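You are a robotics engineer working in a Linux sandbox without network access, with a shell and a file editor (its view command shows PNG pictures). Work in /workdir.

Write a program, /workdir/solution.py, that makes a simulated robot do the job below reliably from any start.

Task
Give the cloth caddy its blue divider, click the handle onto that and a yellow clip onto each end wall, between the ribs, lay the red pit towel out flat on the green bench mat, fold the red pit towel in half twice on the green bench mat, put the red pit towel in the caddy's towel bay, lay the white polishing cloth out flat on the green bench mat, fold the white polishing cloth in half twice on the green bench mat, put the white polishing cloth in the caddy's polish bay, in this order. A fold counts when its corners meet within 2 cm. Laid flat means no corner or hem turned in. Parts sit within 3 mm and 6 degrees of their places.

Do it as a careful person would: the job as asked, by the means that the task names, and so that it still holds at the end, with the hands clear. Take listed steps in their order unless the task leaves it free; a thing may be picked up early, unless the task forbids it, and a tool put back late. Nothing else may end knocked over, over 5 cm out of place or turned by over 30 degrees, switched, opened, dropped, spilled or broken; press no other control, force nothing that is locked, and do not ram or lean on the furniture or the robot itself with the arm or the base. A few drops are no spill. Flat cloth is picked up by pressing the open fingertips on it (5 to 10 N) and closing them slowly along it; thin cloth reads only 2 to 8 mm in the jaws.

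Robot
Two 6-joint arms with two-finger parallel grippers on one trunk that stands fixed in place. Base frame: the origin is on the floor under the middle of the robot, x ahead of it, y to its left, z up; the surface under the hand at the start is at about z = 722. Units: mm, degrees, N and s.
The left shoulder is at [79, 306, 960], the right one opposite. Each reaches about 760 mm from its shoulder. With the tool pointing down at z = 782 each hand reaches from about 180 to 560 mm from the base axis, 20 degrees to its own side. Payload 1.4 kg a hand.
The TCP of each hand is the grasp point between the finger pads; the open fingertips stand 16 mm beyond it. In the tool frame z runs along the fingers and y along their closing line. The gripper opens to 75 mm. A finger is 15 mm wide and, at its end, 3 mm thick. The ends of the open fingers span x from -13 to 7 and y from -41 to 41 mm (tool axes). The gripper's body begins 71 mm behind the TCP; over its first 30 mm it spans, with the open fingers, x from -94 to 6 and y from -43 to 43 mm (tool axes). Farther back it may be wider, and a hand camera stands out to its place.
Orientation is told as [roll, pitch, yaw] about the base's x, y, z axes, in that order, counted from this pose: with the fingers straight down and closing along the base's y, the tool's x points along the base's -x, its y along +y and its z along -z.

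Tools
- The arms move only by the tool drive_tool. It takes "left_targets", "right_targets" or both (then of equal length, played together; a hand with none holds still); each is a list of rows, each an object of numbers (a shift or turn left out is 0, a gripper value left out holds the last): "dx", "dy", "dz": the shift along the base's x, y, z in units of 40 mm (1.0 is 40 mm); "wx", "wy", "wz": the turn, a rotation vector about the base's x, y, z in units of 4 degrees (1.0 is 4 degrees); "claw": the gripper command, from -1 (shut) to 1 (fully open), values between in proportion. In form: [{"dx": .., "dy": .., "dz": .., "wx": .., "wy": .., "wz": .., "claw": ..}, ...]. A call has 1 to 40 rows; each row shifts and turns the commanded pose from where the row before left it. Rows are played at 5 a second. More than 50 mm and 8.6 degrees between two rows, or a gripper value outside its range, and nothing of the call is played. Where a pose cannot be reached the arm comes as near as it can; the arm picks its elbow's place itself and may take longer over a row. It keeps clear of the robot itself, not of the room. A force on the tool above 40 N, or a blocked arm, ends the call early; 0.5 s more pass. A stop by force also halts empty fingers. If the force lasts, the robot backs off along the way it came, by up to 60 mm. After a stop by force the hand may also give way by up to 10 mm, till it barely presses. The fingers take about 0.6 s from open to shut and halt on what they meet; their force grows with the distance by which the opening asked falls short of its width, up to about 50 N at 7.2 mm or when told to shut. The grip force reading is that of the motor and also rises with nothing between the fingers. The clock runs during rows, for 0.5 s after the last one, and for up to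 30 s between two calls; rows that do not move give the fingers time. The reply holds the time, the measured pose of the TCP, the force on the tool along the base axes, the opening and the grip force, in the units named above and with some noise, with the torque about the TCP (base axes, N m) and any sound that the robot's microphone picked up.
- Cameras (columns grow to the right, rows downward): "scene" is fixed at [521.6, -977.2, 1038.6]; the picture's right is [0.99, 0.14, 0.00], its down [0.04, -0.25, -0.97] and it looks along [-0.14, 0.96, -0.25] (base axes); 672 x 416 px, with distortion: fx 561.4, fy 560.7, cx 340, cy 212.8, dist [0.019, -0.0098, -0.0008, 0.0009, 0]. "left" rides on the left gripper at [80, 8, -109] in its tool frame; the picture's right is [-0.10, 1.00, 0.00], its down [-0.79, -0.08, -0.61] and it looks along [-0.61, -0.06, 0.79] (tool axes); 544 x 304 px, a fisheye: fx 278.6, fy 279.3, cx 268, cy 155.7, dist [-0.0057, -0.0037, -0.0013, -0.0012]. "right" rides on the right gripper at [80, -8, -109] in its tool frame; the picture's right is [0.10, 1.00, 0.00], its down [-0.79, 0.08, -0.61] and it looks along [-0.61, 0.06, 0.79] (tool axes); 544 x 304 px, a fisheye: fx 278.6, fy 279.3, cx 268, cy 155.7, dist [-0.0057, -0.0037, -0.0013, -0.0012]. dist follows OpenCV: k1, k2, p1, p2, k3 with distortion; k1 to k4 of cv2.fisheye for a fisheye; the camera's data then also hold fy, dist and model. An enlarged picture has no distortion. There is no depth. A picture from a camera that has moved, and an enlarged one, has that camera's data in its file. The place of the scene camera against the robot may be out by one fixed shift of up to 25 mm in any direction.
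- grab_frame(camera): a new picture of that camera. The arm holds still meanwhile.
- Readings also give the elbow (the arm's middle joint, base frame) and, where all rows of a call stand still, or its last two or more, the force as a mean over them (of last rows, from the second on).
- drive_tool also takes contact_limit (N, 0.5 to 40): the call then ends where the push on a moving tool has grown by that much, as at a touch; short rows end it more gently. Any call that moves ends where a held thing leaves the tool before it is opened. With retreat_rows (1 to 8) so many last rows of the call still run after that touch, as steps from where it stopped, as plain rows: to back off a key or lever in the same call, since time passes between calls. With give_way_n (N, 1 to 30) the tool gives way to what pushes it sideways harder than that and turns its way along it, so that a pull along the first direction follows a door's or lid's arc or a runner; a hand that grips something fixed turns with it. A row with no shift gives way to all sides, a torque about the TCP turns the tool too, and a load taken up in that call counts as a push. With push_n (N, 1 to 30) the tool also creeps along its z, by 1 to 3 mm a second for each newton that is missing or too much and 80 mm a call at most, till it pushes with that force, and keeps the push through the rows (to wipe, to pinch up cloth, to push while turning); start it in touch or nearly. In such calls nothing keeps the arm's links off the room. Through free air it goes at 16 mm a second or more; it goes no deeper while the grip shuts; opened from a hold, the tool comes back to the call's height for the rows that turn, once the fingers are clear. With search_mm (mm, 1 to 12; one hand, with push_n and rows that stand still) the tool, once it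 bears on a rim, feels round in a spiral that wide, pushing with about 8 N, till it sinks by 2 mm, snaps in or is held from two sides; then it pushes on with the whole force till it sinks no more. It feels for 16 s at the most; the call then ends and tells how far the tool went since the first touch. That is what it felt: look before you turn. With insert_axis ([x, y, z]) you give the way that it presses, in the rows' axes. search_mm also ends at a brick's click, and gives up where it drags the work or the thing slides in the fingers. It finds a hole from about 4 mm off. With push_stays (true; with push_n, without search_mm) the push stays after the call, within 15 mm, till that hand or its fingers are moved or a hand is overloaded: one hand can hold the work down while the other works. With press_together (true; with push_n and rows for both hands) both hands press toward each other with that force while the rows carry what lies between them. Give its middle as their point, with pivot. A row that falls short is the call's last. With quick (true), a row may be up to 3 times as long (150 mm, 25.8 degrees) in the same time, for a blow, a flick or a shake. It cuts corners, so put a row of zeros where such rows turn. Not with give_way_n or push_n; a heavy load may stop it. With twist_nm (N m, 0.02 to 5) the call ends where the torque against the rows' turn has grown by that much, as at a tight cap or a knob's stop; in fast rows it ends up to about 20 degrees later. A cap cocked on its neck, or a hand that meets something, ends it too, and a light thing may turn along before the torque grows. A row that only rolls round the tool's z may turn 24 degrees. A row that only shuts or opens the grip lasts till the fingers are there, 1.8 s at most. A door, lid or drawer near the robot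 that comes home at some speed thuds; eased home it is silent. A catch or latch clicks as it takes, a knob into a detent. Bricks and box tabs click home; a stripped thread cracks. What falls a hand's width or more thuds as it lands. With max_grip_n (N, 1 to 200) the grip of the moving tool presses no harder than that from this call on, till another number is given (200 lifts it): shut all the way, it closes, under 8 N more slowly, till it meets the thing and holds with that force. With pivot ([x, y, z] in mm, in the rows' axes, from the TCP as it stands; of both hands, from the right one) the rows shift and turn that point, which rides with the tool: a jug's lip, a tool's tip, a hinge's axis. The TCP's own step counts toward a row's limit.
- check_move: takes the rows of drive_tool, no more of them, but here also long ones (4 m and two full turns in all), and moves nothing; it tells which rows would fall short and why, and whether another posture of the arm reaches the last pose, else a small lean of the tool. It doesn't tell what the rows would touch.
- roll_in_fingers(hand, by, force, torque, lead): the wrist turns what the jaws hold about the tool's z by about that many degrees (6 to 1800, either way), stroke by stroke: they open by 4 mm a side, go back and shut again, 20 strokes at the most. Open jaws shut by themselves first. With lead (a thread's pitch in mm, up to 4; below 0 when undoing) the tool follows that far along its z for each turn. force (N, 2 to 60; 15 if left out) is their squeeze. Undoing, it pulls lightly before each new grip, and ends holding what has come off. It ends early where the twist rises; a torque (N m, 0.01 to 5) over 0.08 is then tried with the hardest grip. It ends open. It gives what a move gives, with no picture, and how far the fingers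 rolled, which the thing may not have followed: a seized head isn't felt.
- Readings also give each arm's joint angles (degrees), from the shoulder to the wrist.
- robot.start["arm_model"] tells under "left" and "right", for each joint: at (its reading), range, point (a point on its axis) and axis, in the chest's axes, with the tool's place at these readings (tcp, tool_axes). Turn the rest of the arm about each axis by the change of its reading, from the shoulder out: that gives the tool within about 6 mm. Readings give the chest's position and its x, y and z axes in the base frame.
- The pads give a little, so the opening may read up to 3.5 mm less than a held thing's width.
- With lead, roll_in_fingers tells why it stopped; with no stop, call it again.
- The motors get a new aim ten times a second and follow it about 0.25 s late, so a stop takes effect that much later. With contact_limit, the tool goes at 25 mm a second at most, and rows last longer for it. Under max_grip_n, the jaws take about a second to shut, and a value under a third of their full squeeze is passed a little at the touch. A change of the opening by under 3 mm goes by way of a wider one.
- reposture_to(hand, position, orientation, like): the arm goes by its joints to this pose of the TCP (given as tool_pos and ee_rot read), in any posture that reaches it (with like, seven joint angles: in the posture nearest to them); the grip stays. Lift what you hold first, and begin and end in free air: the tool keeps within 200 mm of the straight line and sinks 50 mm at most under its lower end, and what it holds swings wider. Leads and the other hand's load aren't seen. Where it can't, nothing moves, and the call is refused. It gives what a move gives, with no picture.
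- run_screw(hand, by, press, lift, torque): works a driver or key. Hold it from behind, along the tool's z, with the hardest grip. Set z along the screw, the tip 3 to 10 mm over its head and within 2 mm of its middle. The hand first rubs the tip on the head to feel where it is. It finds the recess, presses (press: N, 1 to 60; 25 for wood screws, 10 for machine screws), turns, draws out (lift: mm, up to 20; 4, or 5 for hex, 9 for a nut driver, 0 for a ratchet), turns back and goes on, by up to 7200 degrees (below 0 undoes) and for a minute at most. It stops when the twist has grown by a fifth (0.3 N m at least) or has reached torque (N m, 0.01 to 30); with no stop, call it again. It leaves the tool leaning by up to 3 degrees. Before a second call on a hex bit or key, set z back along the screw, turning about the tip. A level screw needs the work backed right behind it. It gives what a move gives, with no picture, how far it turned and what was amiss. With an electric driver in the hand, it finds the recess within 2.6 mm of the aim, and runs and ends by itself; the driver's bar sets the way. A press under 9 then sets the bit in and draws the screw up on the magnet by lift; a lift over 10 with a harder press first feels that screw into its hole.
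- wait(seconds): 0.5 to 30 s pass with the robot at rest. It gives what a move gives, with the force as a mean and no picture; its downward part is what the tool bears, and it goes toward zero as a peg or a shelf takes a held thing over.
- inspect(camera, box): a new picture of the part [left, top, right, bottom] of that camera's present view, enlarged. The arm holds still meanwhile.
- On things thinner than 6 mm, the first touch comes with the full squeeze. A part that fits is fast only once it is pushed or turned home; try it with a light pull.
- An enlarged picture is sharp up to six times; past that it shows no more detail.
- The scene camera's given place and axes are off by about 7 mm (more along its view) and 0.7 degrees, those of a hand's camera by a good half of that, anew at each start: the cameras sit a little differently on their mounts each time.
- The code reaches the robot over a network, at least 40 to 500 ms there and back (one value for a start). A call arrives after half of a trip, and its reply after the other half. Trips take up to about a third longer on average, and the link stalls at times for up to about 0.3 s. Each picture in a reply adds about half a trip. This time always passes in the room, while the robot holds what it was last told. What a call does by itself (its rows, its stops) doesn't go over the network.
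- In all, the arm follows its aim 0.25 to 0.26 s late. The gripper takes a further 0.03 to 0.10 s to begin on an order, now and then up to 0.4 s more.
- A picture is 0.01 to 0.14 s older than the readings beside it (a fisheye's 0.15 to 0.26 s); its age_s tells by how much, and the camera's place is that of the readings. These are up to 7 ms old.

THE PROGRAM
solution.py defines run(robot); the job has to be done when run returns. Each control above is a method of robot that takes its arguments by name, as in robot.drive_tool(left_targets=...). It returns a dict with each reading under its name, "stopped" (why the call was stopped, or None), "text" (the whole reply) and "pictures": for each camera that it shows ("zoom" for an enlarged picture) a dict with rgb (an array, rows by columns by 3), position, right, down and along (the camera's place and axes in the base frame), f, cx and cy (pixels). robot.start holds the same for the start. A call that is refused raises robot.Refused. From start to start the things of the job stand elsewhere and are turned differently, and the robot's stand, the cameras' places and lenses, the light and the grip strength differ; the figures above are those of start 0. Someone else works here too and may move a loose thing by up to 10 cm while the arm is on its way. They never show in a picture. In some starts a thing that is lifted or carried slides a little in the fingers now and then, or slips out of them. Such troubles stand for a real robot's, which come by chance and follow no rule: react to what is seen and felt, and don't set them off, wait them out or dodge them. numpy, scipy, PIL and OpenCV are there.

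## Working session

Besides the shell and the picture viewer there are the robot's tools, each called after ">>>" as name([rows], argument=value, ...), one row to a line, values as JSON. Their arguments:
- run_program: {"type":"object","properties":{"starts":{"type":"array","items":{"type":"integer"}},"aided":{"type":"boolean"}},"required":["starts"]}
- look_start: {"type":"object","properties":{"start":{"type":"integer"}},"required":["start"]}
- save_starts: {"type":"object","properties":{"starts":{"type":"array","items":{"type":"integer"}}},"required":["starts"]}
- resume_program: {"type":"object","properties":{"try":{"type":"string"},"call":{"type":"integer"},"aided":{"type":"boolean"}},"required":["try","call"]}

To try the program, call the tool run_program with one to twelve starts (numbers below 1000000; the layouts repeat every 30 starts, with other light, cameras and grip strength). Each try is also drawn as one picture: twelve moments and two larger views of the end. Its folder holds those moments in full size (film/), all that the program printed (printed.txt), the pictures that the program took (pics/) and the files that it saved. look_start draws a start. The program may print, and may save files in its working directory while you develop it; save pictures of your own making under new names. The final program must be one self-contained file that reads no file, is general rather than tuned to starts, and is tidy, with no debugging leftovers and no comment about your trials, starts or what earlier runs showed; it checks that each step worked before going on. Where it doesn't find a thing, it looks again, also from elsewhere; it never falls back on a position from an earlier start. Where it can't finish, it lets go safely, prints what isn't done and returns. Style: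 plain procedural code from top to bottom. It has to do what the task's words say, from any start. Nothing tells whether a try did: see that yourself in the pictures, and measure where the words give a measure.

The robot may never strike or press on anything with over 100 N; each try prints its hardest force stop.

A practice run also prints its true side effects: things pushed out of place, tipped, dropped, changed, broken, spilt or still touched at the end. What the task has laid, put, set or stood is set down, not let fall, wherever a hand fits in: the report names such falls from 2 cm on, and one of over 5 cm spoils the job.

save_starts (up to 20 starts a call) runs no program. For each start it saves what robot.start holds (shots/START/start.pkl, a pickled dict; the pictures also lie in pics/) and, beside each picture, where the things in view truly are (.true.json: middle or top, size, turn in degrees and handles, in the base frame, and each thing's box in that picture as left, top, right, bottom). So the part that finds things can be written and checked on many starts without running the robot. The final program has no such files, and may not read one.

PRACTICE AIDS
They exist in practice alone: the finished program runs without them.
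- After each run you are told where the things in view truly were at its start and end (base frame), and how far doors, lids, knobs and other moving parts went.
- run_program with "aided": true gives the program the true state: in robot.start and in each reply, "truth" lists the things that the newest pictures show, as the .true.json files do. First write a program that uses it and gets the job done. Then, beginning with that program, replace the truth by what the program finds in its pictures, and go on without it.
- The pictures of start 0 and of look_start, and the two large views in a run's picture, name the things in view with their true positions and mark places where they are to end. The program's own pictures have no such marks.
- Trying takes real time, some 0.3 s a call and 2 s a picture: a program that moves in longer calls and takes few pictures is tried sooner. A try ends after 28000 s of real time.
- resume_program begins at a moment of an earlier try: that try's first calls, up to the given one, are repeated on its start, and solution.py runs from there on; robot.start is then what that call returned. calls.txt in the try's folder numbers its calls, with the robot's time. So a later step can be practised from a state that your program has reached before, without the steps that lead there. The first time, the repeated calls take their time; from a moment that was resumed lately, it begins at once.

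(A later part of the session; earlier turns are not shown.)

```bash
cd /workdir && cat src/d_cloth.py | head -c 29500
```

```text
# ---------------------------------------------------------------- seeing cloth

CELL = 1.5  # the size of a pixel in a cloth's map
EAST, NORTH = np.array([1.0, 0.0, 0.0]), np.array([0.0, 1.0, 0.0])
V = dict(span=42, beyond=0, press=2, share=1, drag=0.45, pull=1, brush=32, margin=9, overlap=5, tilt=1, wipe=3, short=6, span2=62)
TOWEL = {'name': 'red pit towel', 'colour': 'red', 'side': 260.0, 'layer': 6.0, 'shadow': 0.1, 'bay': 'towel'}
POLISHER = {'name': 'white polishing cloth', 'colour': 'white', 'side': 258.0, 'layer': 2.0, 'shadow': 0.03, 'bay': 'polish'}


def on_mat(x, y, height=0.0):
    return place(frame('mat'), [x, y, MAT_TOP + height])


def work_spot():
    """The place on the mat for the middle of an open cloth, where both hands reach it best."""
    return on_mat(np.clip(418 - frame('mat')[0][0], -24, 24), 8)


def cloth_evidence(view, cloth, grid):
    """Above zero where the line of sight to a point of a grid meets the cloth."""
    evidence = sample(tint(view, cloth['colour']), project(view, grid))
    behind = sight_crossing(view, grid, TABLE)
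    evidence[local(frame('mat'), behind)[..., 0] < -MAT[0] / 2 - 28] = -1
    evidence[over_caddy(view, grid, RIM, 9) | over_caddy(view, grid, TABLE, 7)] = -1
    if cloth['colour'] == 'white':
        evidence[sample(np.float32(cover(view, place(S['holder'][0], box_corners(S['holder'][1])))), project(view, grid)) > 0] = -1
    return evidence


def map_cloth(view, cloth, centre):
    """The cloth as a view shows it from above: its outline, its area and each point's depth inside it. None if it isn't there."""
    grid = ground(centre, 330, CELL)
    evidence = cloth_evidence(view, cloth, grid)
    wood = np.uint8((sample(tint(view, 'wood'), project(view, grid)) > 0) | (sample(tint(view, 'green'), project(view, grid)) > 0))
    wood = cv2.morphologyEx(wood, cv2.MORPH_OPEN, np.ones((7, 7)))
    if not wood.any():
        return None
    bench = cv2.fillConvexPoly(np.zeros_like(wood), cv2.convexHull(cv2.findNonZero(wood)), 1)
    mask = cv2.morphologyEx(np.uint8(evidence > 0) * bench, cv2.MORPH_OPEN, cv2.getStructuringElement(cv2.MORPH_CROSS, (3, 3)))
    contours = cv2.findContours(cv2.morphologyEx(mask, cv2.MORPH_CLOSE, np.ones((5, 5))), cv2.RETR_EXTERNAL, cv2.CHAIN_APPROX_NONE)[0]
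    contour = max(contours, key=cv2.contourArea, default=None)
    if contour is None or cv2.contourArea(contour) * CELL ** 2 < 0.1 * cloth['side'] ** 2:
        return None
    mask = cv2.drawContours(np.zeros_like(mask), [contour], 0, 1, -1)
    outline = grid[contour[::-1, 0, 1], contour[::-1, 0, 0]]
    outline = (np.roll(outline, 1, 0) + 2 * outline + np.roll(outline, -1, 0)) / 4
    run = np.r_[0, np.cumsum(length(np.diff(outline, axis=0)))]
    outline = np.column_stack([np.interp(np.arange(run[-1]), run, axis) for axis in outline.T])
    unseen = cv2.dilate(np.uint8(np.isnan(evidence)), np.ones((5, 5)))
    light = cv2.GaussianBlur(np.log(np.nan_to_num(sample(view['rgb'].sum(2), project(view, grid))) + 10), (0, 0), 0.7)
    return {'grid': grid, 'depth': cv2.distanceTransform(mask, cv2.DIST_L2, 5) * CELL, 'outline': outline, 'view': view,
            'creases': cv2.morphologyEx(light, cv2.MORPH_BLACKHAT, np.ones((7, 7))),
            'middle': grid[mask > 0].mean(0), 'open': mask.sum() * (CELL / cloth['side']) ** 2, 'whole': (unseen & mask).sum() < 12}


def depth_at(shape, points):
    cells = np.clip(((points - shape['grid'][0, 0])[..., :2] / CELL).round().astype(int), 0, len(shape['grid']) - 1)
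    return shape['depth'][cells[..., 1], cells[..., 0]]


def see_cloth(cloth, near, layers=1):
    """Maps the cloth from above with the right camera, searching the bench for it if need be."""
    for centre in [near, on_mat(70, -250), on_mat(0, 0), on_mat(230, -120), on_mat(-60, -280)]:
        shape = None
        for height in (435 - 45 * layers, 420, 460):
            park('left')
            travel('right', sight_pose('right', centre, height, slant=0.13 if layers == 1 else 0.2), 75)
            stagger()
            view = look('right', BELOW)
            loosen('mat', 0.5)
            locate(view, 7, ('mat',), 0.4)
            shape = map_cloth(view, cloth, at_height(centre, MAT_TOP + 1 + layers * cloth['layer'] / 2))
            if not shape or shape['whole'] and length((shape['middle'] - centre) * FLAT) < 110:
                break
            centre = at_height(shape['middle'], MAT_TOP)
        if shape:
            note_shape(cloth, shape)
            return shape
    raise RuntimeError(f"the {cloth['name']} was not found")


def bends(outline, reach):
    """By how much the outline turns at each point, judged over a length to either side."""
    before, after = outline - np.roll(outline, reach, 0), np.roll(outline, -reach, 0) - outline
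    return wrap(bearing(after.T) - bearing(before.T))


def cloth_tips(shape):
    """The outline's points, each with how much it looks like one of the cloth's own corners, from 0 to 1."""
    outline = shape['outline']
    near, far = bends(outline, 8), bends(outline, 26)
    strength, found = near + far, []
    for index in np.argsort(-strength):
        if strength[index] < 65 or len(found) == 7:
            break
        if all(abs(wrap(index - tip['index'], len(outline))) > 24 for tip in found):
            creases = shape['creases'][(length(shape['grid'] - outline[index]) < 50) & (shape['depth'] > 5)]
            roughness = np.sqrt(creases @ creases / (len(creases) + 1))
            odds = np.exp(0.063 * min(near[index], 85) - 0.02 * abs(far[index] - 90) - 5) / (roughness + 0.01) ** 0.65
            found.append({'index': index, 'point': outline[index], 'likeness': odds / (1 + odds),
                          'inward': unit(outline[index - 26] + outline[(index + 26) % len(outline)] - 2 * outline[index])})
    return found


def four_sides(shape, ahead=EAST):
    """The corners of the four-sided figure that best follows the outline, and how far the outline strays from it.

    Facing ahead, the corners run: far left, near left, near right, far right."""
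    outline = shape['outline']
    corners = np.c_[cv2.boxPoints(cv2.minAreaRect(np.float32(outline[:, :2]))), [MAT_TOP] * 4]
    corners = corners[np.argsort(bearing((corners - corners.mean(0)).T))]
    corners = max((np.roll(corners, shift, 0) for shift in range(4)), key=lambda order: unit(order[0] - order[1]) @ ahead)
    for _ in range(3):
        ways = np.roll(corners, -1, 0) - corners
        across = np.cross(unit(ways)[:, None], outline - corners[:, None])[..., 2]
        along = ((outline - corners[:, None]) * ways[:, None]).sum(2) / length(ways)[:, None] ** 2
        lines = []
        for side in range(4):
            points = outline[(np.abs(across).argmin(0) == side) & (np.abs(along[side] - 0.5) < 0.42), :2]
            if len(points) < 10:
                return corners, np.inf
            dx, dy, x, y = cv2.fitLine(np.float32(points), cv2.DIST_HUBER, 0, 0.01, 0.01)[:, 0]
            lines.append([dy, -dx, dx * y - dy * x])
        crossings = np.cross(np.roll(lines, 1, 0), lines).astype(float)
        if np.abs(crossings[:, 2]).min() < 0.5:
            return corners, np.inf
        corners = np.c_[crossings[:, :2] / crossings[:, 2:], [MAT_TOP] * 4]
    blunt = length((outline - corners[:, None]) * FLAT).min(1).max()
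    return corners, max(np.abs(across).min(0).max(), 0.7 * blunt)


def outermost(shape, corners):
    """The points of the outline that reach farthest toward the corners of a four-sided figure."""
    outward = unit(corners - np.roll(corners, 1, 0)) + unit(corners - np.roll(corners, -1, 0))
    return shape['outline'][(shape['outline'] @ outward.T).argmax(0)]


def sides_of(corners):
    return length(np.roll(corners, -1, 0) - corners)


def look_closer(shape, point, radius):
    """An enlarged picture of the cloth round a point, from where the right hand stands. It is taken again while it is washed out."""
    ray, lens, views = local(compose(tool('right'), S['mount']['right']), point), S['lens'], []
    half = lens['f'] * np.arctan(radius / length(ray))
    x, y = np.clip([lens['cx'], lens['cy']] + lens['f'] * np.arctan2(length(ray[:2]), ray[2]) * unit(ray[:2]), [half, 8], [543 - half, 295])
    while len(views) < 4 and (not views or views[-1][0] > 247):
        view = look('right', [int(x - half), int(y - 8), int(x + half), int(y + 8)])
        views.append((np.percentile(np.nan_to_num(sample(view['rgb'].mean(2), project(view, shape['grid'])))[shape['depth'] > 0], 70), view))
    return min(views, key=lambda taken: taken[0])[1]


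def best_path(scores, stiffness):
    """One column for each row, such that the scores add up to most less a price on steps between neighbouring rows."""
    columns = np.arange(scores.shape[1])
    prices, totals = stiffness * (columns - columns[:, None]) ** 2, [scores[0]]
    for row in scores[1:]:
        totals.append(row + (totals[-1] - prices).max(1))
    path = [totals[-1].argmax()]
    for total in totals[-2::-1]:
        path.append((total - prices[path[-1]]).argmax())
    return np.array(path[::-1])


def border_of(colours, inward):
    """For rows of colours that cross from the mat onto cloth, the column where the cloth begins. Inward: about how far in each one lies."""
    red, green, _ = np.median(colours[np.abs(inward - 6) < 2], 0) + np.median(colours[np.abs(inward + 6) < 2], 0)
    outside = np.where(np.abs(inward) > 7, inward < 0, colours[..., 0] * green < colours[..., 1] * red)
    return np.cumsum(outside - 0.5, 1).argmax(1)


def top_edge(view, shape, cloth, start, end, most):
    """Follows a side of folded cloth counterclockwise. Gives points of the outline, and of the top layer's edge, which shows by its shadow."""
    along, depths = unit(end - start), np.arange(-30, 70, 0.5)
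    grid = start + np.arange(4, length(end - start) - 3, 3)[:, None, None] * along + depths[:, None] * np.cross(UP, along)
    colours = np.nan_to_num(sample(view['rgb'], project(view, grid)))
    border = border_of(colours, depths - depths[(depth_at(shape, grid) > 0).argmax(1), None])
    inset, light = depths - depths[border, None], cv2.GaussianBlur(np.log(colours @ np.float32([2, 0, 1]) + 30), (0, 0), 1.2, sigmaY=0.4)
    shadow = np.minimum(np.roll(light, -3, 1) - np.roll(light, 3, 1), 1.5 * np.roll(cv2.morphologyEx(light, cv2.MORPH_BLACKHAT, np.ones((1, 21))), 3, 1))
    scores = np.clip(shadow / cloth['shadow'], 0, 1) - inset / 250 - np.maximum(inset - most, 0) / 25
    path = best_path(np.where(inset < 2.5, 0.3 + np.minimum(inset, 0) / 50, scores), 0.025)
    stations = np.arange(len(grid))
    return grid[stations, border], grid[stations, np.where(inset[stations, path] < 2.5, border, path)]


def curve(points, degree):
    """A polynomial that gives the points' x from their y, ignoring strays."""
    trust = np.ones(len(points))
    for _ in range(5):
        line = np.polynomial.Polynomial.fit(points[:, 1], points[:, 0], degree, w=trust)
        trust = 1 / (1 + ((line(points[:, 1]) - points[:, 0]) / 2) ** 2)
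    return line


def hems(view, shape, cloth, ahead):
    """The top and the bottom hem of cloth folded once, each as its right corner, middle and left corner. Ahead: from the fold to the hems."""
    corners = four_sides(shape, ahead)[0] + cloth['layer'] * UP
    pose = (corners[0] + corners[3]) / 2, yaw(bearing(corners[0] - corners[3]) - 90)
    border, top, bottom = local(pose, shape['outline']), [], []
    excess = np.maximum(np.ptp(border[:, :2], axis=0) * [2, 1] - cloth['side'], 0)
    outline, edge = (local(pose, points)[5:-5] for points in top_edge(view, shape, cloth, corners[3], corners[0], excess[0] + 14))
    outline, edge, ends, slip = curve(outline, 4), curve(edge, 4), [], 0
    for side in (2, 0):
        outer, inner = (local(pose, points) for points in top_edge(view, shape, cloth, corners[side], corners[side + 1], excess[1] + 10))
        near = np.argsort(np.abs(edge(0.9 * np.median(inner[:, 1])) - 20 - inner[:, 0]))[:9]
        ends.append(np.median(inner[near, 1]))
        slip += 1.2 * np.median((outer - inner)[near, 1])
    for y in np.linspace(*ends, 3):
        inner = np.clip(y, ends[0] + 14, ends[1] - 14)
        crease = border[np.abs(border[:, 1] - inner) < 8, 0].min(initial=-90)
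        hidden = min(outline(inner), cloth['side'] - 4 + 2 * crease - edge(inner))
        top.append([edge(inner), y, 0])
        bottom.append([outline(inner) if outline(inner) - edge(inner) > 2 else hidden, y + slip, 0])
    return place(pose, top), place(pose, bottom)


# ---------------------------------------------------------------- holding cloth

def obstacles():
    return caddy_walls() + fitted_parts() + [S['holder']]


def strain(hand, pose, shape, boxes):
    """A cost that grows as a pose nears the arm's limits, the robot's trunk or a thing on the bench. Also gives the arm's balls."""
    balls, points = balls_at(hand, pose), place(pose, shape)
    room = clearance(points, boxes) if points[:, 2].min() < TABLE + 90 else 99
    return max(0, 3 - reserve(hand, pose)) ** 2 + max(0, 14 - trunk_room(balls)) ** 2 + 4 * max(0, 7 - room) ** 2, balls


def crowding(left, right):
    return (np.maximum(0, 26 - arms_apart(left, right)) ** 3).sum(axis=(-1, -2)) ** (2 / 3) / 3


def upper_hand(hand, gap):
    points = hand_points(hand, gap)
    return points[points[:, 2] < 2][::2]


def touches(hand, inner, outer):
    """The ways to set the open fingertips down on two points, each with its cost."""
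    gap, found = length(outer - inner) - 3, []
    shape, boxes = upper_hand(hand, gap), obstacles()
    for side in (1, -1):
        across = side * unit(outer - inner)
        down = unit(across * across[2] - UP)
        for tilt in (0, 12, 22, 30, 36, 40, 44, 48, 52, -12, -24):
            rotation = turn(-tilt * across) @ np.column_stack([np.cross(across, down), across, down])
            pose = (inner + outer) / 2 - rotation @ TIP, rotation
            if reserve(hand, pose) > -6:
                cost, balls = strain(hand, pose, shape, boxes)
                if cost < 90:
                    found.append({'hand': hand, 'inner': inner, 'outer': outer, 'side': side, 'pose': pose, 'gap': gap,
                                  'cost': cost / 20 + max(tilt, -2 * tilt) / 30, 'balls': balls + (inner - outer) * [0.6, 0.6, 0]})
    return found


def best_pair(lefts, rights):
    """The cheapest pinch for each hand such that the arms stay apart, and their cost."""
    if not lefts or not rights:
        return np.inf, None
    lefts, rights = (sorted(found, key=lambda pinch: pinch['cost'])[:70] for found in (lefts, rights))
    balls, costs = np.array([pinch['balls'] for pinch in rights]), np.array([pinch['cost'] for pinch in rights])
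    gaps = np.array([arms_apart(pinch['balls'], balls).min(axis=(1, 2)) for pinch in lefts])
    costs = np.where(gaps > 12, (np.maximum(0, 45 - gaps) / 14) ** 2 + costs + [[pinch['cost']] for pinch in lefts], np.inf)
    left, right = np.unravel_index(costs.argmin(), costs.shape)
    return costs.min(), [lefts[left], rights[right]] if costs.min() < np.inf else None


def roomy(ends, gap=24, now=True):
    """Poses with the fingertips at the given points, turned from the given rotations as far as makes room. Also gives the strain left."""
    poses = {hand: leaning(hand, *ends[hand]) for hand in ends}
    shapes, boxes = {hand: upper_hand(hand, max(gap, S['claw'][hand])) for hand in ends}, obstacles()
    states = {hand: strain(hand, poses[hand], shapes[hand], boxes) if hand in ends else (0, balls_at(hand, goal(hand) if now else parking(hand))) for hand in SIDE}
    cost = states['left'][0] + states['right'][0] + crowding(states['left'][1], states['right'][1])
    for _ in range(30):
        best = cost - 2, None, None
        for hand in ends if cost > 4 else ():
            for axis in np.r_[np.eye(3), -np.eye(3)]:
                pose = pivoted(poses[hand], ends[hand][0], 4 * axis)
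                trial = dict(states, **{hand: strain(hand, pose, shapes[hand], boxes)})
                total = trial['left'][0] + trial['right'][0] + crowding(trial['left'][1], trial['right'][1])
                if total < best[0]:
                    best = total, dict(poses, **{hand: pose}), trial
        if not best[1]:
            break
        cost, poses, states = best
    return poses, cost


def carry_cloth(ends, step=35, claw=None, push=None):
    """Queues straight moves of the fingertips to points; each hand takes up the given rotation as nearly as it can."""
    last, _ = roomy(ends)
    count = max(rows_needed(hand, last[hand], step) for hand in ends)
    longest = max(len(queue) for queue in S['queue'].values())
    for hand in ends:
        pause(hand, longest - len(S['queue'][hand]))
    for rest in range(count, 0, -1):
        poses = last if rest == 1 else roomy({hand: (((rest - 1) * place(goal(hand), TIP) + ends[hand][0]) / rest,
                                                     pose_at(hand, ((rest - 1) * S['goal'][hand] + joints_for(hand, last[hand])) / rest)[1]) for hand in ends})[0]
        for hand, pose in poses.items():
            plan(hand, pose, None if claw is None else S['claw'][hand] + (claw - S['claw'][hand]) / rest, rows=1,
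                 push=None if push is None else S['push'][hand] + (push - S['push'][hand]) / rest)


def shift_hands(hands, shift, step=35, **options):
    carry_cloth({hand: (place(goal(hand), TIP) + shift, goal(hand)[1]) for hand in hands}, step, **options)


def has_cloth(hand):
    return 1.3 < opening(hand) < 30 and S['reply'][hand + '_grasp_force'] > 4


def approach(pinches):
    """Brings the open hands over their pinches, and a hand that has none out of the way. Tells whether they got there."""
    poses = {pinch['hand']: pinch['pose'] for pinch in pinches}
    apart = {hand: pivoted(raised(pose, 105), arm_base(hand), 7 * SIDE[hand] * (len(poses) - 1) * UP) for hand, pose in poses.items()}
    ends = {hand: (place(pose, TIP), pose[1]) for hand, pose in apart.items()}
    above = roomy(ends)[0] if len(ends) == 2 else {hand: leaning(hand, *end) for hand, end in ends.items()}
    for pinch in pinches:
        travel(pinch['hand'], above[pinch['hand']], pinch['gap'])
    for hand in SIDE.keys() - poses.keys():
        park(hand)
    stagger()
    for height, step in ((66, 30), (26, 22), (12, 8)):
        carry_cloth({hand: (place(pose, TIP) + height * UP, pose[1]) for hand, pose in poses.items()}, step)
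    plan_together({hand: raised(pose, 10) for hand, pose in poses.items()})
    return play()


def overlap(cloth):
    """How far the right hand's open fingertips, pressed on a hem, reach in over it."""
    view, depths = look('right', FINGERS), np.arange(-30, 16, 0.5)
    pose = view['tool']
    grid = place(pose, [7, 0, 16 + cloth['layer'] / 3]) + np.arange(-20, 21, 4)[:, None, None] * pose[1][:, 1] + depths[:, None] * unit(pose[1][:, 0] * FLAT)
    colours = np.nan_to_num(sample(view['rgb'], project(view, grid)))
    rough = np.cumsum((colours[..., 0] < 0.85 * colours[..., 1]) - 0.5, 1).argmax(1)
    return -np.median(depths[border_of(colours, depths - depths[rough, None])])


def press_on(pinches, exact):
    """Queues setting the fingertips down on the cloth, from just over their places."""
    for pinch in pinches:
        hand, pose = pinch['hand'], pinch['pose']
        if exact:
            hover(hand, pose, 9)
            line_up(hand, pose, tolerance=1.1)
        else:
            plan(hand, shifted(pose, 0.6 * (place(pose, TIP) - tips(hand)).clip(-6, 6) * FLAT), rows=2)
    for pinch in pinches:
        hand, level = pinch['hand'], place(pinch['pose'], TIP)[2]
        if exact:
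            dip(hand, tips(hand)[2] - level, 2)
        plan(hand, raised(goal(hand), 0.6 * (MAT_TOP - level)), rows=2, push=-pinch.get('force', 6) * UP)


def settle_on_hem(pinch):
    """Sets the right hand's fingertips down anew until they stand on the bottom hem alone."""
    for _ in range(3):
        miss = V['overlap'] - overlap(pinch['hem of'])
        note('overlap', V['overlap'] - miss)
        if abs(miss) < 1.3:
            break
        pinch['pose'] = shifted(pinch['pose'], np.clip(miss, -6, 6) * pinch['inward'])
        relax('right')
        plan('right', raised(goal('right'), 14), rows=2)
        press_on([pinch], True)


def pinch_up(pinches, exact=False):
    """Presses the open fingertips on the cloth, closes them along it and lifts a little. Tells whether every hand has cloth."""
    todo = pinches if approach(pinches) else []
    for again in range(2 - ('hem of' in pinches[-1])) if todo else ():
        if again:
            todo = [dict(pinch, force=9, pose=shifted(pinch['pose'], 5 * pinch['inward'])) for pinch in todo]
            for pinch in todo:
                plan(pinch['hand'], claw=min(75, pinch['gap'] + 14), rows=2)
                plan(pinch['hand'], raised(pinch['pose'], 22), rows=2)
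            play()
        press_on(todo, exact)
        if 'hem of' in todo[-1]:
            settle_on_hem(todo[-1])
        for pinch in todo:
            hand = pinch['hand']
            plan(hand, shifted(goal(hand), pinch['shift'] * (pinch['inner'] - pinch['outer']) * FLAT / 2), 0, rows=int(3 + todo[0]['gap'] / 8))
            pause(hand, 2)
        play()
        note_pinch('shut', todo)
        for pinch in todo:
            relax(pinch['hand'])
            plan(pinch['hand'], raised(goal(pinch['hand']), 16), rows=2)
        play()
        note_pinch('lifted', todo)
        todo = [pinch for pinch in pinches if not has_cloth(pinch['hand'])]
        if not todo:
            return True
    drop_cloth([pinch['hand'] for pinch in pinches])
    return False


def drop_cloth(hands, gap=26, away=np.zeros(3)):
    """Opens hands that hold cloth close over the bench, brushes the pinched-up ridge over along a way, and lifts them."""
    for hand in hands:
        plan(hand, claw=max(gap, opening(hand) + 14 * has_cloth(hand)), rows=2)
        pause(hand, 1)
    shift_hands(hands, 0.7 * away, 10)
    shift_hands(hands, 0.3 * away + 14 * UP, 12)
    for _ in range(3):
        shift_hands(hands, 50 * UP, 26, claw=max(gap, 44))
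        if play():
            break


def put_back(hands):
    """Lowers whatever cloth hangs from the hands onto the mat and lets go."""
    middle = np.mean([tips(hand) for hand in hands], 0)
    holding = np.mean([tips(hand) for hand in hands if has_cloth(hand)] or [middle], 0)
    shift_hands(hands, at_height(work_spot() + [-40, 0, 0], max(middle[2], MAT_TOP + 200)) - (middle + holding) / 2, 25)
    play()
    shift_hands(hands, (MAT_TOP + 45 - min(tips(hand)[2] for hand in hands)) * UP, 25)
    play()
    drop_cloth(hands, 40)


def carried(hands):
    """Runs the queued carrying. If it is cut short, sets the cloth down on the mat and tells so."""
    if play():
        return True
    put_back(hands)
    return False


def upright(rotation):
    """The rotation with its lean taken out."""
    return turn(unit(np.cross(rotation[:, 2], -UP)) * np.degrees(np.arccos(np.clip(-rotation[2, 2], -1, 1)))) @ rotation


def lay(ends, way, drop, drag):
    """Lays cloth that hangs by a drop down along a way, so that the fingertips end as given (point, rotation)."""
    for back, height, step in ((drop + drag, drop + 30, 35), (drop + drag, drop + 16, 5), (drop + drag - 60, drop - 22, 22), (30, 42, 26), (0, 0, 16)):
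        carry_cloth({hand: (at_height(point - way * back, max(MAT_TOP + height, point[2])), rotation) for hand, (point, rotation) in ends.items()}, step)
    return carried(list(ends))


def smooth_out(pinches, way, level):
    """Undoes pinches that have been brought just over their places: the fingers open along the cloth."""
    hands, gap = [pinch['hand'] for pinch in pinches], min(75, max(pinch['gap'] for pinch in pinches) + 6) if V['share'] > 0 else 36
    note_held('placed', pinches)
    carry_cloth({hand: (at_height(place(goal(hand), TIP), level + 4 * (not V['press'])), goal(hand)[1]) for hand in hands}, 7, push=-V['press'] * UP)
    outward = {pinch['hand']: goal(pinch['hand'])[1][:, 1] * pinch['side'] * FLAT for pinch in pinches}
    carry_cloth({hand: (place(goal(hand), TIP) + (out - 2 * min(0, out @ way) * way) * V['share'] * gap / 2, goal(hand)[1]) for hand, out in outward.items()}, 5, claw=gap)
    shift_hands(hands, 5 * UP, push=np.zeros(3))
    drop_cloth(hands, gap)


# ---------------------------------------------------------------- laying cloth out flat

def pinch_point(shape, target, across, margin):
    """The point nearest to a target at which both open fingertips stand on the cloth, or None."""
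    points = ground(at_height(target, MAT_TOP), 39 + length(across), CELL).reshape(-1, 3)
    points = points[np.minimum(depth_at(shape, points + across), depth_at(shape, points - across)) >= margin]
    return points[length(points - target).argmin()] if len(points) else None


def tip_pinches(hand, shape, tip, margin=7):
    """The ways for a hand to pinch up a tip of the cloth. The jaws close along a hem: a pinch along the diagonal kinks a corner."""
    found = []
    for angle in range(-75, 91, 15):
        across = yaw(angle) @ tip['inward'] * V['span'] / 2
        point = pinch_point(shape, tip['point'], across, margin)
        for pinch in [] if point is None else touches(hand, point + across, point - across - V['beyond'] * (margin < 10) * unit(across)):
            found.append(dict(pinch, tip=tip['point'], inward=tip['inward'], shift=min(1, 1.4 * np.cos(np.radians(angle))),
                              cost=pinch['cost'] + (length(point - tip['point']) - V['span'] / 2 + 18) / 15 + max(0, 30 - abs(angle)) / 8))
    return found


def cheapest(cloth, pinches):
    if not pinches:
        raise RuntimeError(f"the {cloth['name']} lies out of reach")
    return min(pinches, key=lambda pinch: pinch['cost'])


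def pull_in(cloth, shape):
    """Draws the cloth's nearest corner onto the mat, where the left hand reaches it."""
    pinch = cheapest(cloth, [dict(pinch, cost=pinch['cost'] - 5 * tip['likeness'] - pinch['shift'] + length(tip['point'] - on_mat(0, 400)) / 25)
                             for tip in cloth_tips(shape) for pinch in tip_pinches('right', shape, tip)])
    target = on_mat(np.clip(local(frame('mat'), pinch['inner'])[0] / 2 - 65, -80, 50), 20, 14)
    way = unit((target - pinch['inner']) * FLAT)
    rotation = yaw(np.clip(wrap(bearing(way) - bearing(-pinch['inward'])), -60, 60)) @ upright(pinch['pose'][1])
    if pinch_up([pinch]):
        shift_hands(['right'], 25 * UP + 25 * way)
        carry_cloth({'right': (target - 30 * way + 15 * UP, rotation)}, 30)
        carry_cloth({'right': (target, rotation)}, 16)
        if carried(['right']):
            smooth_out([pinch], way, MAT_TOP + 3)


def drag_out(cloth, shape, corner=None):
    """Lifts the cloth by one tip with the right hand and trails it out across the mat. A corner hangs lowest and lands first.

    Given a corner of folded cloth, it pinches well inside of that, where only the top layer comes up."""
    tips_seen = cloth_tips(shape) if corner is None else sorted(cloth_tips(shape), key=lambda tip: length(tip['point'] - corner))[:1]
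    pinch = cheapest(cloth, [dict(pinch, cost=pinch['cost'] - 4 * tip['likeness'] - pinch['shift'] - length(tip['point'] - shape['middle']) / 25)
                             for tip in tips_seen for pinch in tip_pinches('right', shape, tip, 7 if corner is None else 22)])
    if corner is not None:
        pinch.update(pose=raised(pinch['pose'], cloth['layer'] / shape['open']), force=3.5)
    if not pinch_up([pinch]):
        return
    way = frame('mat')[1] @ yaw(-38)[:, 0]
    rotation = yaw(wrap(bearing(way) - bearing(pinch['inward']), 180)) @ upright(pinch['pose'][1])
    carry_cloth({'right': (at_height((pinch['tip'] + shape['middle']) / 2, MAT_TOP + 290), upright(pinch['pose'][1]))})
    if lay({'right': (work_spot() + 175 * way + 18 * UP, rotation)}, way, 1.41 * cloth['side'] - 50, 10):
        drop_cloth(['right'], 36, 22 * way)


def hem_merit(cloth, shape, tips_seen, first, second):
    """How likely two tips are to be the ends of one hem, and how clean and long that is."""
    count, apart = len(shape['outline']), length(first['point'] - second['point'])
    arc, share = wrap(second['index'] - first['index'], count), apart / cloth['side']
    between = sum(tip['likeness'] for tip in tips_seen if 0 < wrap(tip['index'] - first['index'], count) / arc < 1)
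    corners = first['likeness'] * second['likeness'] + 0.25 * max(first['likeness'], second['likeness'])
    return corners * np.interp(share, [0.3, 0.9, 0.99, 1.05, 1.2, 1.5], [0.25, 0.75, 1, 1, 0.1, 0.05]) / (between + min(abs(arc) / apart, 2))


def choose_corners(cloth, shape):
    """The pinches on the two tips that are likeliest to be the ends of one hem, or None."""
    tips_seen = cloth_tips(shape)
    note_tips(cloth, tips_seen)
    pairs = [(hem_merit(cloth, shape, tips_seen, left, right), left, right) for left in tips_seen for right in tips_seen
             if length(left['point'] - right['point']) > 95 and abs(wrap(bearing(left['point'] - right['point']) - 110)) < 100]
    best, ways = (0.02, None), {}
    for merit, left, right in sorted(pairs, key=lambda pair: -pair[0]):
        if merit <= best[0]:
            break
        line, options = unit(left['point'] - right['point']), []
        for hand, tip in zip(SIDE, (left, right)):
            if (hand, tip['index']) not in ways:
                ways[hand, tip['index']] = tip_pinches(hand, shape, ti
```

```bash
cd /workdir && cat src/d_cloth.py | tail -c +29501 | head -c 29500
```

```text
p)
            options.append([])
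            for pinch in ways[hand, tip['index']]:
                spin = wrap(bearing(-pinch['pose'][1][:, 0]) + 90 - bearing(line) - outward(hand, work_spot() + 115 * SIDE[hand] * NORTH))
                options[-1].append(dict(pinch, cost=pinch['cost'] + 4 * (pinch['pose'][1][:, 1] @ line) ** 2 + max(0, abs(spin) - 102) / 15))
        cost, pinches = best_pair(*options)
        merit *= np.exp(-max(0, cost - 4) / 14) if pinches else 0
        if merit > best[0]:
            best = merit, pinches
            note('pair', merit, cost, left['id'], right['id'])
    return best[1]


def stretch(middle, rotations, width, widest):
    """Draws the hands apart until the cloth between them is taut. Gives their distance then."""
    across = frame('mat')[1][:, 1]
    for _ in range(9):
        width = min(width + 26, widest)
        carry_cloth({hand: (middle + SIDE[hand] * across * width / 2, rotations[hand]) for hand in SIDE}, 9)
        play()
        apart = length(tips('left') - tips('right'))
        if apart < width - 11 or width == widest or not all(has_cloth(hand) for hand in SIDE):
            break
    return apart


def spread(cloth, shape, pinches):
    """Lifts the cloth by two tips, stretches it between the hands and lays it on the mat, the same side up. Gives the way it was laid."""
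    left, right = (pinch['tip'] for pinch in pinches)
    ahead, across = frame('mat')[1][:, 0], frame('mat')[1][:, 1]
    swing = yaw(bearing(across) - bearing(left - right))
    away = swing @ (pinches[0]['inward'] + pinches[1]['inward']) @ ahead < -0.2
    way = ahead if away else -ahead
    if not pinch_up(pinches):
        return way
    rotations = {pinch['hand']: swing @ pinch['pose'][1] for pinch in pinches}
    width, slack = length(tips('left') - tips('right')), cloth['side'] - length(left - right)
    if shape['open'] > 0.7 and slack < 12:
        width += min(slack, 4)
    else:
        width, middle = max(120, width - 8), work_spot() - 30 * way + 280 * UP
        shift_hands(SIDE, np.clip(shape['middle'] - (left + right) / 2, -50, 50) * FLAT + 130 * UP)
        carry_cloth({hand: (middle + SIDE[hand] * across * width / 2, rotations[hand]) for hand in SIDE})
        width = stretch(middle, rotations, width, cloth['side'] + 30) - 2
    inset = np.mean([abs(swing @ (pinch['inner'] - pinch['tip']) @ ahead) for pinch in pinches])
    note('spread', width, inset, 'away', away, round(bearing(left - right)))
    if not all(has_cloth(hand) for hand in SIDE):
        put_back(list(SIDE))
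    elif width < cloth['side'] + 6:
        middle = on_mat(np.clip((455 if away else 378) - frame('mat')[0][0], -28, 28), 5, 14)
        ends = {hand: (middle + way * (cloth['side'] / 2 - inset - 10) + SIDE[hand] * across * width / 2, rotations[hand]) for hand in SIDE}
        if lay(ends, way, cloth['side'] - inset, 65):
            smooth_out(pinches, way, MAT_TOP + 3)
    else:
        ends = {hand: (work_spot() + yaw(15) @ (SIDE[hand] * across * width / 2 - 60 * ahead) + 22 * UP, yaw(15) @ rotations[hand]) for hand in SIDE}
        if lay(ends, -yaw(15) @ ahead, 0.8 * cloth['side'], 30):
            drop_cloth(list(SIDE), 36, -12 * ahead)
    return way


def wipes(hand, start, end):
    """The ways to press the shut fingertips on a point and draw them to another, each with its cost."""
    found, shape, boxes = [], upper_hand(hand, 0), obstacles()
    for angle in outward(hand, start) + np.array([0, 45, 70, 90, 110, 135]):
        for touch in touches(hand, start - 2 * yaw(angle)[:, 0], start + 2 * yaw(angle)[:, 0]):
            cost, _ = strain(hand, shifted(touch['pose'], end - start), shape, boxes)
            found += [dict(touch, stroke=(end - start) * FLAT, cost=touch['cost'] + min(cost, 300) / 30)]
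    return found


def draw_along(starts, strokes, force=3.5):
    """Presses on the cloth at one or two points and draws it by a stroke at each. Where two hands don't fit, one works in the middle."""
    starts, ends, pair = np.array(starts), np.add(starts, strokes), None
    if len(starts) == 2:
        left = int((starts[1] - starts[0]) @ [-0.4, 1, 0] > 0)
        _, pair = best_pair(wipes('left', starts[left], ends[left]), wipes('right', starts[1 - left], ends[1 - left]))
    pair = pair or sorted(wipes('right', starts.mean(0), ends.mean(0)), key=lambda touch: touch['cost'])[:1]
    strokes = {touch['hand']: touch['stroke'] for touch in pair}
    note_wipe(pair)
    if not pair or not approach(pair):
        return
    shift_hands(strokes, -11 * UP, 5, push=-force * UP)
    play()
    ends = {hand: tips(hand) + stroke for hand, stroke in strokes.items()}
    for hand, stroke in strokes.items():
        S['push'][hand] = force * (V['drag'] * unit(stroke) - UP)
    for attempt in range(7):
        rests = {hand: (ends[hand] - tips(hand)) * FLAT for hand in strokes}
        note_stroke(attempt, rests, strokes)
        rests = {hand: rest + 0.7 * attempt * unit(rest) for hand, rest in rests.items() if rest @ unit(strokes[hand]) > 1 + length(strokes[hand]) / 25}
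        if rests:
            carry_cloth({hand: (ends[hand] + (place(goal(hand), TIP) + rest - ends[hand]).clip(-20, 20), goal(hand)[1]) for hand, rest in rests.items()}, 8)
        if not rests or not play():
            break
    for hand in strokes:
        relax(hand)
    shift_hands(strokes, 10 * UP)
    shift_hands(strokes, 40 * UP, 25)
    play()


def shortfalls(cloth, shape):
    """The open cloth's corners, and for each side its outward direction and by how much it may be turned in."""
    outline = shape['outline']
    corners = outermost(shape, four_sides(shape)[0])
    angle = wrap(cv2.minAreaRect(np.float32(outline[:, :2]))[2], 90)
    normals = np.array([yaw(angle + quarter)[:, 0] for quarter in (90, 180, 270, 0)])
    reaches, marks = outline @ normals.T, length(outline - corners[:, None]).argmin(1)
    hems = [np.roll(reaches[:, side], -marks[side])[:(marks[(side + 1) % 4] - marks[side]) % len(outline) + 1] for side in range(4)]
    narrowness = np.maximum(0, cloth['side'] - 2 - reaches.max(0) - np.roll(reaches.max(0), 2))
    return corners, normals, reaches.max(0) - [hem.min() for hem in hems] + narrowness


def room_beyond(shape, way, overhang):
    """How far the cloth can be drawn along a way before its hem overhangs the mat by so much or leaves the hands' reach."""
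    room = MAT[:2] @ np.abs(way[:2]) / 2 / np.abs(way[:2]).sum() + overhang - ((shape['outline'] - on_mat(0, 0)) @ way).max()
    return min(room, shape['outline'][:, 0].min() - 250) if way[0] < -0.7 else room


def pull_out(cloth, shape, side, least):
    """Draws the cloth by the corners of one side, at least so far and on toward the middle of the mat. That pulls ridges out."""
    corners, normals, _ = shortfalls(cloth, shape)
    corners, way = corners[[side, (side + 1) % 4]], frame('mat')[1] @ yaw(90 + 90 * side)[:, 0]
    starts = [pinch_point(shape, corner, np.zeros(3), 13) for corner in corners]
    if all(start is not None for start in starts):
        along, middle = np.cross(UP, way), corners.mean(0)
        off = work_spot() + way * cloth['side'] / 2 - middle
        shift = way * max(least, off @ way)
        shift += along * np.clip(off @ along, -length(shift) / 3, length(shift) / 3)
        swing = yaw(np.clip(wrap(bearing(along) - bearing(corners[1] - corners[0])), -length(shift) / 4, length(shift) / 4))
        stretching = min(1.1, (cloth['side'] + 2) / length(corners[1] - corners[0]))
        draw_along(starts, (middle + shift + stretching * (starts - middle) @ swing.T - starts) * FLAT)


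def push_in(shape, side, gap, distance):
    """Draws the cloth inward from behind a hem. That unrolls the hem if it is tucked under, and leaves a ridge to be pulled out."""
    corners = outermost(shape, four_sides(shape)[0])
    ends, others = corners[[side, (side + 1) % 4]], corners[[side - 1, side - 2]]
    inward = unit((others - ends).sum(0))
    starts = (ends + (gap + 42) * unit(others - ends) + 20 * unit(ends[::-1] - ends)) * FLAT + MAT_TOP * UP
    draw_along(starts, distance * inward)


def tidy(cloth, shape, suspicion):
    """Works on the side of the open cloth that seems most turned in, and suspects that side less afterwards."""
    _, normals, gaps = shortfalls(cloth, shape)
    side = np.argmax(gaps + suspicion)
    distance, suspicion[side] = np.clip(2 * gaps[side] + 14, 30, 80), -8
    room = room_beyond(shape, -normals[side], 14)
    note('tidy', gaps, side, distance, room)
    if room > 0.9 * distance and V['pull']:
        pull_out(cloth, shape, (side + 2) % 4, min(room, distance + 10))
    else:
        push_in(shape, side, gaps[side], distance)
    shape = see_cloth(cloth, work_spot())
    if not lies_flat(cloth, shape):
        _, normals, gaps = shortfalls(cloth, shape)
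        note('tidy back', gaps)
        pull_out(cloth, shape, side, min(1.5 * gaps[side] + 12, room_beyond(shape, normals[side], -4)))
        shape = see_cloth(cloth, work_spot())
    return shape


def unevenness(cloth, shape):
    """How far the outline is from that of the flat cloth: up to 1 with no corner or hem turned in."""
    corners, stray = four_sides(shape)
    points = outermost(shape, corners)
    sharpness = [max([bend for bend, point in zip(bends(shape['outline'], 12), shape['outline']) if length(point - corner) < 6]) for corner in points]
    note('uneven', sides_of(points), length(points[:2] - points[2:]), np.array(sharpness))
    return max((1 - shape['open']) / 0.05, stray / 11, (cloth['side'] - sides_of(points).min()) / 12, (90 - min(sharpness)) / 28)


def on_the_mat(shape):
    return (np.abs(local(frame('mat'), shape['outline'])[:, :2]) < MAT[:2] / 2 + 5).all()


def lies_flat(cloth, shape):
    return shape['open'] > 0.9 and on_the_mat(shape) and unevenness(cloth, shape) < 1


def nearly_flat(cloth, shape):
    """Whether the cloth lies open and about square on the mat, so that drawing it along may do the rest."""
    if shape['open'] < 0.8 or length((shape['middle'] - on_mat(0, 0)) * FLAT) > 80:
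        return False
    corners, normals, gaps = shortfalls(cloth, shape)
    return gaps.max() < 52 and abs(bearing(normals[3])) < 18 and four_sides(shape)[1] < 24


def lay_flat(cloth, shape):
    """Works on the cloth until it lies open and flat on the mat. Gives its map."""
    suspicion, tidied, stalled, before = np.zeros(4), 0, 0, 0
    for attempt in range(V['tries']):
        if lies_flat(cloth, shape):
            return shape
        note_attempt(attempt, shape)
        if tidied < 3 and nearly_flat(cloth, shape):
            shape, tidied = tidy(cloth, shape, suspicion), tidied + 1
            continue
        stalled = stalled + 1 if shape['open'] < min(before + 0.06, 0.62) else 0
        tidied, before, near = 0, shape['open'], work_spot()
        pinches = stalled < 2 and choose_corners(cloth, shape)
        if pinches:
            suspicion = np.array([0, 0, 0, 8] if spread(cloth, shape, pinches)[0] > 0 else [0, 8, 0, 0])
        elif length(shape['middle'] - work_spot()) > 210:
            pull_in(cloth, shape)
            near, before = (2 * near + shape['middle']) / 3, 0
        else:
            drag_out(cloth, shape)
            before = 0
        shape = see_cloth(cloth, near)
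    raise RuntimeError(f"the {cloth['name']} would not lie flat")


# ---------------------------------------------------------------- folding and stowing

def top_pinches(hand, point, jaws, span, slack, inward):
    """The ways to pinch up a ridge at a point, with the jaws closing about along a line. A leaning hand reaches in farther."""
    found = []
    for off in range(-slack, slack + 1, 10):
        half = yaw(off) @ jaws * span / 2
        for touch in touches(hand, point - half, point + half):
            shift = 8 * touch['pose'][1][:, 2] * FLAT
            found.append(dict(touch, pose=shifted(touch['pose'], shift), balls=touch['balls'] + shift + 1.2 * half,
                              cost=touch['cost'] + (off / 12) ** 2, inward=inward, shift=0))
    return found


def drape(cloth, pinches, thickness, middle, way):
    """Pinches up both ends of a line, lifts it till the halves hang together, and lays them down along a way, about a middle point."""
    if not pinches or not pinch_up(pinches, True):
        return False
    line = unit((pinches[0]['inner'] + pinches[0]['outer'] - pinches[1]['inner'] - pinches[1]['outer']) * FLAT)
    swing = yaw(wrap(bearing(way) + 90 - bearing(line), 180))
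    half, drop = length(tips('left') - tips('right')) / 2 + 0.5, cloth['side'] / 2 - pinches[0]['gap'] / 2 + 4
    lead = middle + way * (drop - cloth['side'] / 4) + (8 + 2 * thickness) * UP
    shift_hands(SIDE, (drop - 10) * UP, 22)
    if lay({pinch['hand']: (lead + SIDE[pinch['hand']] * half * swing @ line, swing @ pinch['pose'][1]) for pinch in pinches}, way, drop + 3, 60):
        note_held('placed', pinches)
        drop_cloth(list(SIDE), 22 + 2 * thickness, V['brush'] * way)
    return True


def edge_point(shape, point, inward):
    """Where a line through a point enters the cloth's outline."""
    edge = shape['outline'][np.abs((shape['outline'] - point) @ np.cross(inward, UP)) < 32]
    return point + inward * np.percentile((edge - point) @ inward, 25) if len(edge) else point


def first_fold(cloth, shape, middle, way):
    """Folds the open cloth in half. The top half is left a little short, so that its hem can be seen and drawn into place."""
    corners = outermost(shape, four_sides(shape)[0])
    ends = np.array([corners[0] + corners[1], corners[2] + corners[3]]) / 2
    line, options = unit(ends[0] - ends[1]), []
    ahead = np.cross(line, UP)
    for hand, end, inset in zip(SIDE, ends, (9, 11)):
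        inward = -SIDE[hand] * line
        point = at_height(edge_point(shape, end + V['short'] * ahead, inward) + inset * inward, MAT_TOP + cloth['layer'])
        options.append(top_pinches(hand, point, ahead, 56, 20, inward))
    return drape(cloth, best_pair(*options)[1], cloth['layer'], middle, way)


def square_up(cloth, middle, ahead):
    """Draws the top hem of the once folded cloth along till it lies just inside the bottom one. Gives the map and the bottom hem, or None."""
    for attempt in range(7):
        shape = see_cloth(cloth, middle + 30 * ahead, 2)
        if not 0.44 < shape['open'] < 0.66 or four_sides(shape, ahead)[1] > 40:
            return None
        top, bottom = hems(look_closer(shape, shape['middle'] + 45 * ahead, 160), shape, cloth, ahead)
        note_hems(cloth, top, bottom)
        along = unit(top[2] - top[0])
        out = np.cross(along, UP)
        strokes = (bottom - top) * FLAT - np.outer([5, V['margin'], 5], out)
        if length(strokes).max() > 60:
            return None
        if length(strokes[::2]).max() > 6 + 1.5 * attempt:
            insets = [16 if stroke @ out > -16 else 85 for stroke in strokes[::2]]
            draw_along(top[::2] + np.outer([14, -14], along) - np.outer(insets, out) + cloth['layer'] * UP, strokes[::2], V['wipe'])
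        elif abs(strokes[1] @ out - 0.4) > 1.3 + 0.2 * attempt:
            draw_along([top[1] - (16 if strokes[1] @ out > -18 else 85) * out + cloth['layer'] * UP], strokes[1] @ out * out, V['wipe'])
        else:
            return shape, bottom
    return None


def hem_pinches(cloth, shape, point, out):
    """The ways for the right hand to pinch up the narrow strip of the bottom layer that shows beyond the top hem."""
    ends = [edge_point(shape, point + side * 28 * np.cross(UP, out), -out) for side in (-1, 1)]
    out = np.cross(unit(ends[1] - ends[0]), UP)
    point, found = at_height(np.mean(ends, 0) - (V['overlap'] - 2) * out, MAT_TOP + cloth['layer']), []
    for tilt in (-13, -9, -5, -2):
        pose = aim(point, bearing(out), tilt)
        cost, balls = strain('right', pose, upper_hand('right', 53), obstacles())
        found.append({'hand': 'right', 'inner': point - 28 * pose[1][:, 1], 'outer': point + 28 * pose[1][:, 1], 'pose': pose, 'gap': 53, 'shift': 0,
                      'inward': -out, 'balls': balls, 'cost': cost / 20 + abs(tilt - V['tilt']) / 1.5, 'hem of': cloth})
    return found


def second_fold(cloth, shape, hem, middle, way):
    """Folds the strip in half. The right hand holds the bottom layer alone, which carries the top one without slipping it."""
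    along = unit(hem[2] - hem[0])
    out = np.cross(along, UP)
    corners, _ = four_sides(shape, out)
    bias = np.sign(way @ along) * along * 0.9 * (cloth['layer'] - 2)  # the half that ends up below takes the longer way round
    crease = at_height(edge_point(shape, (corners[1] + corners[2]) / 2 + bias, out) + 8 * out, MAT_TOP + 2 * cloth['layer'])
    cost, pinches = best_pair(top_pinches('left', crease, along, V['span2'], 20, out), hem_pinches(cloth, shape, hem[1] + bias, out))
    note('fold pair', cost)
    return drape(cloth, pinches, 2 * cloth['layer'], middle, way)


def edge_pinches(hand, point, inward, thickness):
    """The ways to pinch up all layers at a point of the outline."""
    outer, inner = at_height(point - 6 * inward, MAT_TOP), at_height(point + 56 * inward, MAT_TOP + 0.45 * thickness)
    if V['stow'] in ('loose', 'centre'):
        outer, inner = (at_height(point + 31 * inward + side * 39 * np.cross(UP, inward), MAT_TOP) for side in (1, -1))
        return [dict(touch, inward=inward, shift=0, force=4, held=(outer + inner) / 2) for touch in touches(hand, inner, outer)]
    return [dict(touch, inward=inward, shift=1, force=8, held=inner) for touch in touches(hand, inner, outer)]


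def stow(cloth, shape, way, bay):
    """Pinches up the folded cloth by its loose edges and lays it into its bay. Way: from the last fold to the loose edges."""
    corners, _ = four_sides(shape, way)
    middle, options, thickness = corners.mean(0), [], 4 * cloth['layer']
    loose = V['loose']
    inward = unit(corners[1] + corners[2] - corners[0] - corners[3])
    point = corners[loose] + V['at'] * unit(corners[3 - loose] - corners[loose])
    if V['stow'] in ('loose', 'centre'):
        point = corners[loose - 2 * (V['stow'] == 'centre')]
        inward = unit(middle - point)
    if V['stow'] == 'crease':
        point, inward = corners[1 + loose // 3] + V['at'] * unit(corners[3 - loose] - corners[loose]), -inward
    for hand in SIDE:
        found = edge_pinches(hand, point, inward, thickness)
        for side in (1, -1):
            for pinch in sorted((pinch for pinch in found if pinch['side'] == side), key=lambda pinch: pinch['cost'])[:4:3]:
                for quarter in (0, 90, -90, 180):
                    swing = yaw(quarter + wrap(bearing(frame('caddy')[1][:, 0]) - bearing(corners[0] - corners[1]), 90))
                    end = bay + swing @ ((pinch['held'] - middle) * FLAT) + (12 + 0.7 * thickness) * UP, swing @ pinch['pose'][1]
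                    if length(turn_vector(leaning(hand, *end)[1] @ end[1].T)) < 50:
                        poses, cost = roomy({hand: end}, 50, False)
                        cost += length(turn_vector(end[1].T @ poses[hand][1]) * [1, 1, 2]) / 3
                        options.append((cost + abs(quarter) / 30 + 3 * pinch['cost'], pinch, end, -swing @ inward))
    if not options:
        raise RuntimeError(f"the folded {cloth['name']} lies out of reach")
    cost, pinch, (point, rotation), onward = min(options, key=lambda option: option[0])
    hand, drop = pinch['hand'], ((corners - pinch['held']) @ inward).max()
    note('stow', cost, hand, onward, drop)
    if not pinch_up([pinch]):
        return
    top = TABLE + drop + 110
    shift_hands([hand], 0.8 * drop * UP + 0.3 * drop * inward, 20)
    shift_hands([hand], (top - place(goal(hand), TIP)[2]) * UP)
    course = [(drop - 25, drop + 40, 20), (drop + 6, drop + 12, 14), (drop - 30, drop - 16, 14), (0, 0, 14)]
    if V['stow'] in ('crease', 'centre'):
        course = [(drop + 60, drop + 25, 20), (drop - 40, drop - 5, 14), (0, 0, 14)]
    carry_cloth({hand: (at_height(point - onward * course[0][0], top), rotation)}, 28)
    if not carried([hand]):
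        return
    note_cloth(cloth, 'over bay')
    for back, height, step in course:
        carry_cloth({hand: (at_height(point - onward * (back - V['on'] * (back == 0)), max(FLOOR + height, point[2])), rotation)}, step)
    play()
    if V['stow'] in ('loose', 'centre'):
        drop_cloth([hand], 50)
    else:
        smooth_out([pinch], onward, FLOOR + 2 + 0.5 * thickness)
```

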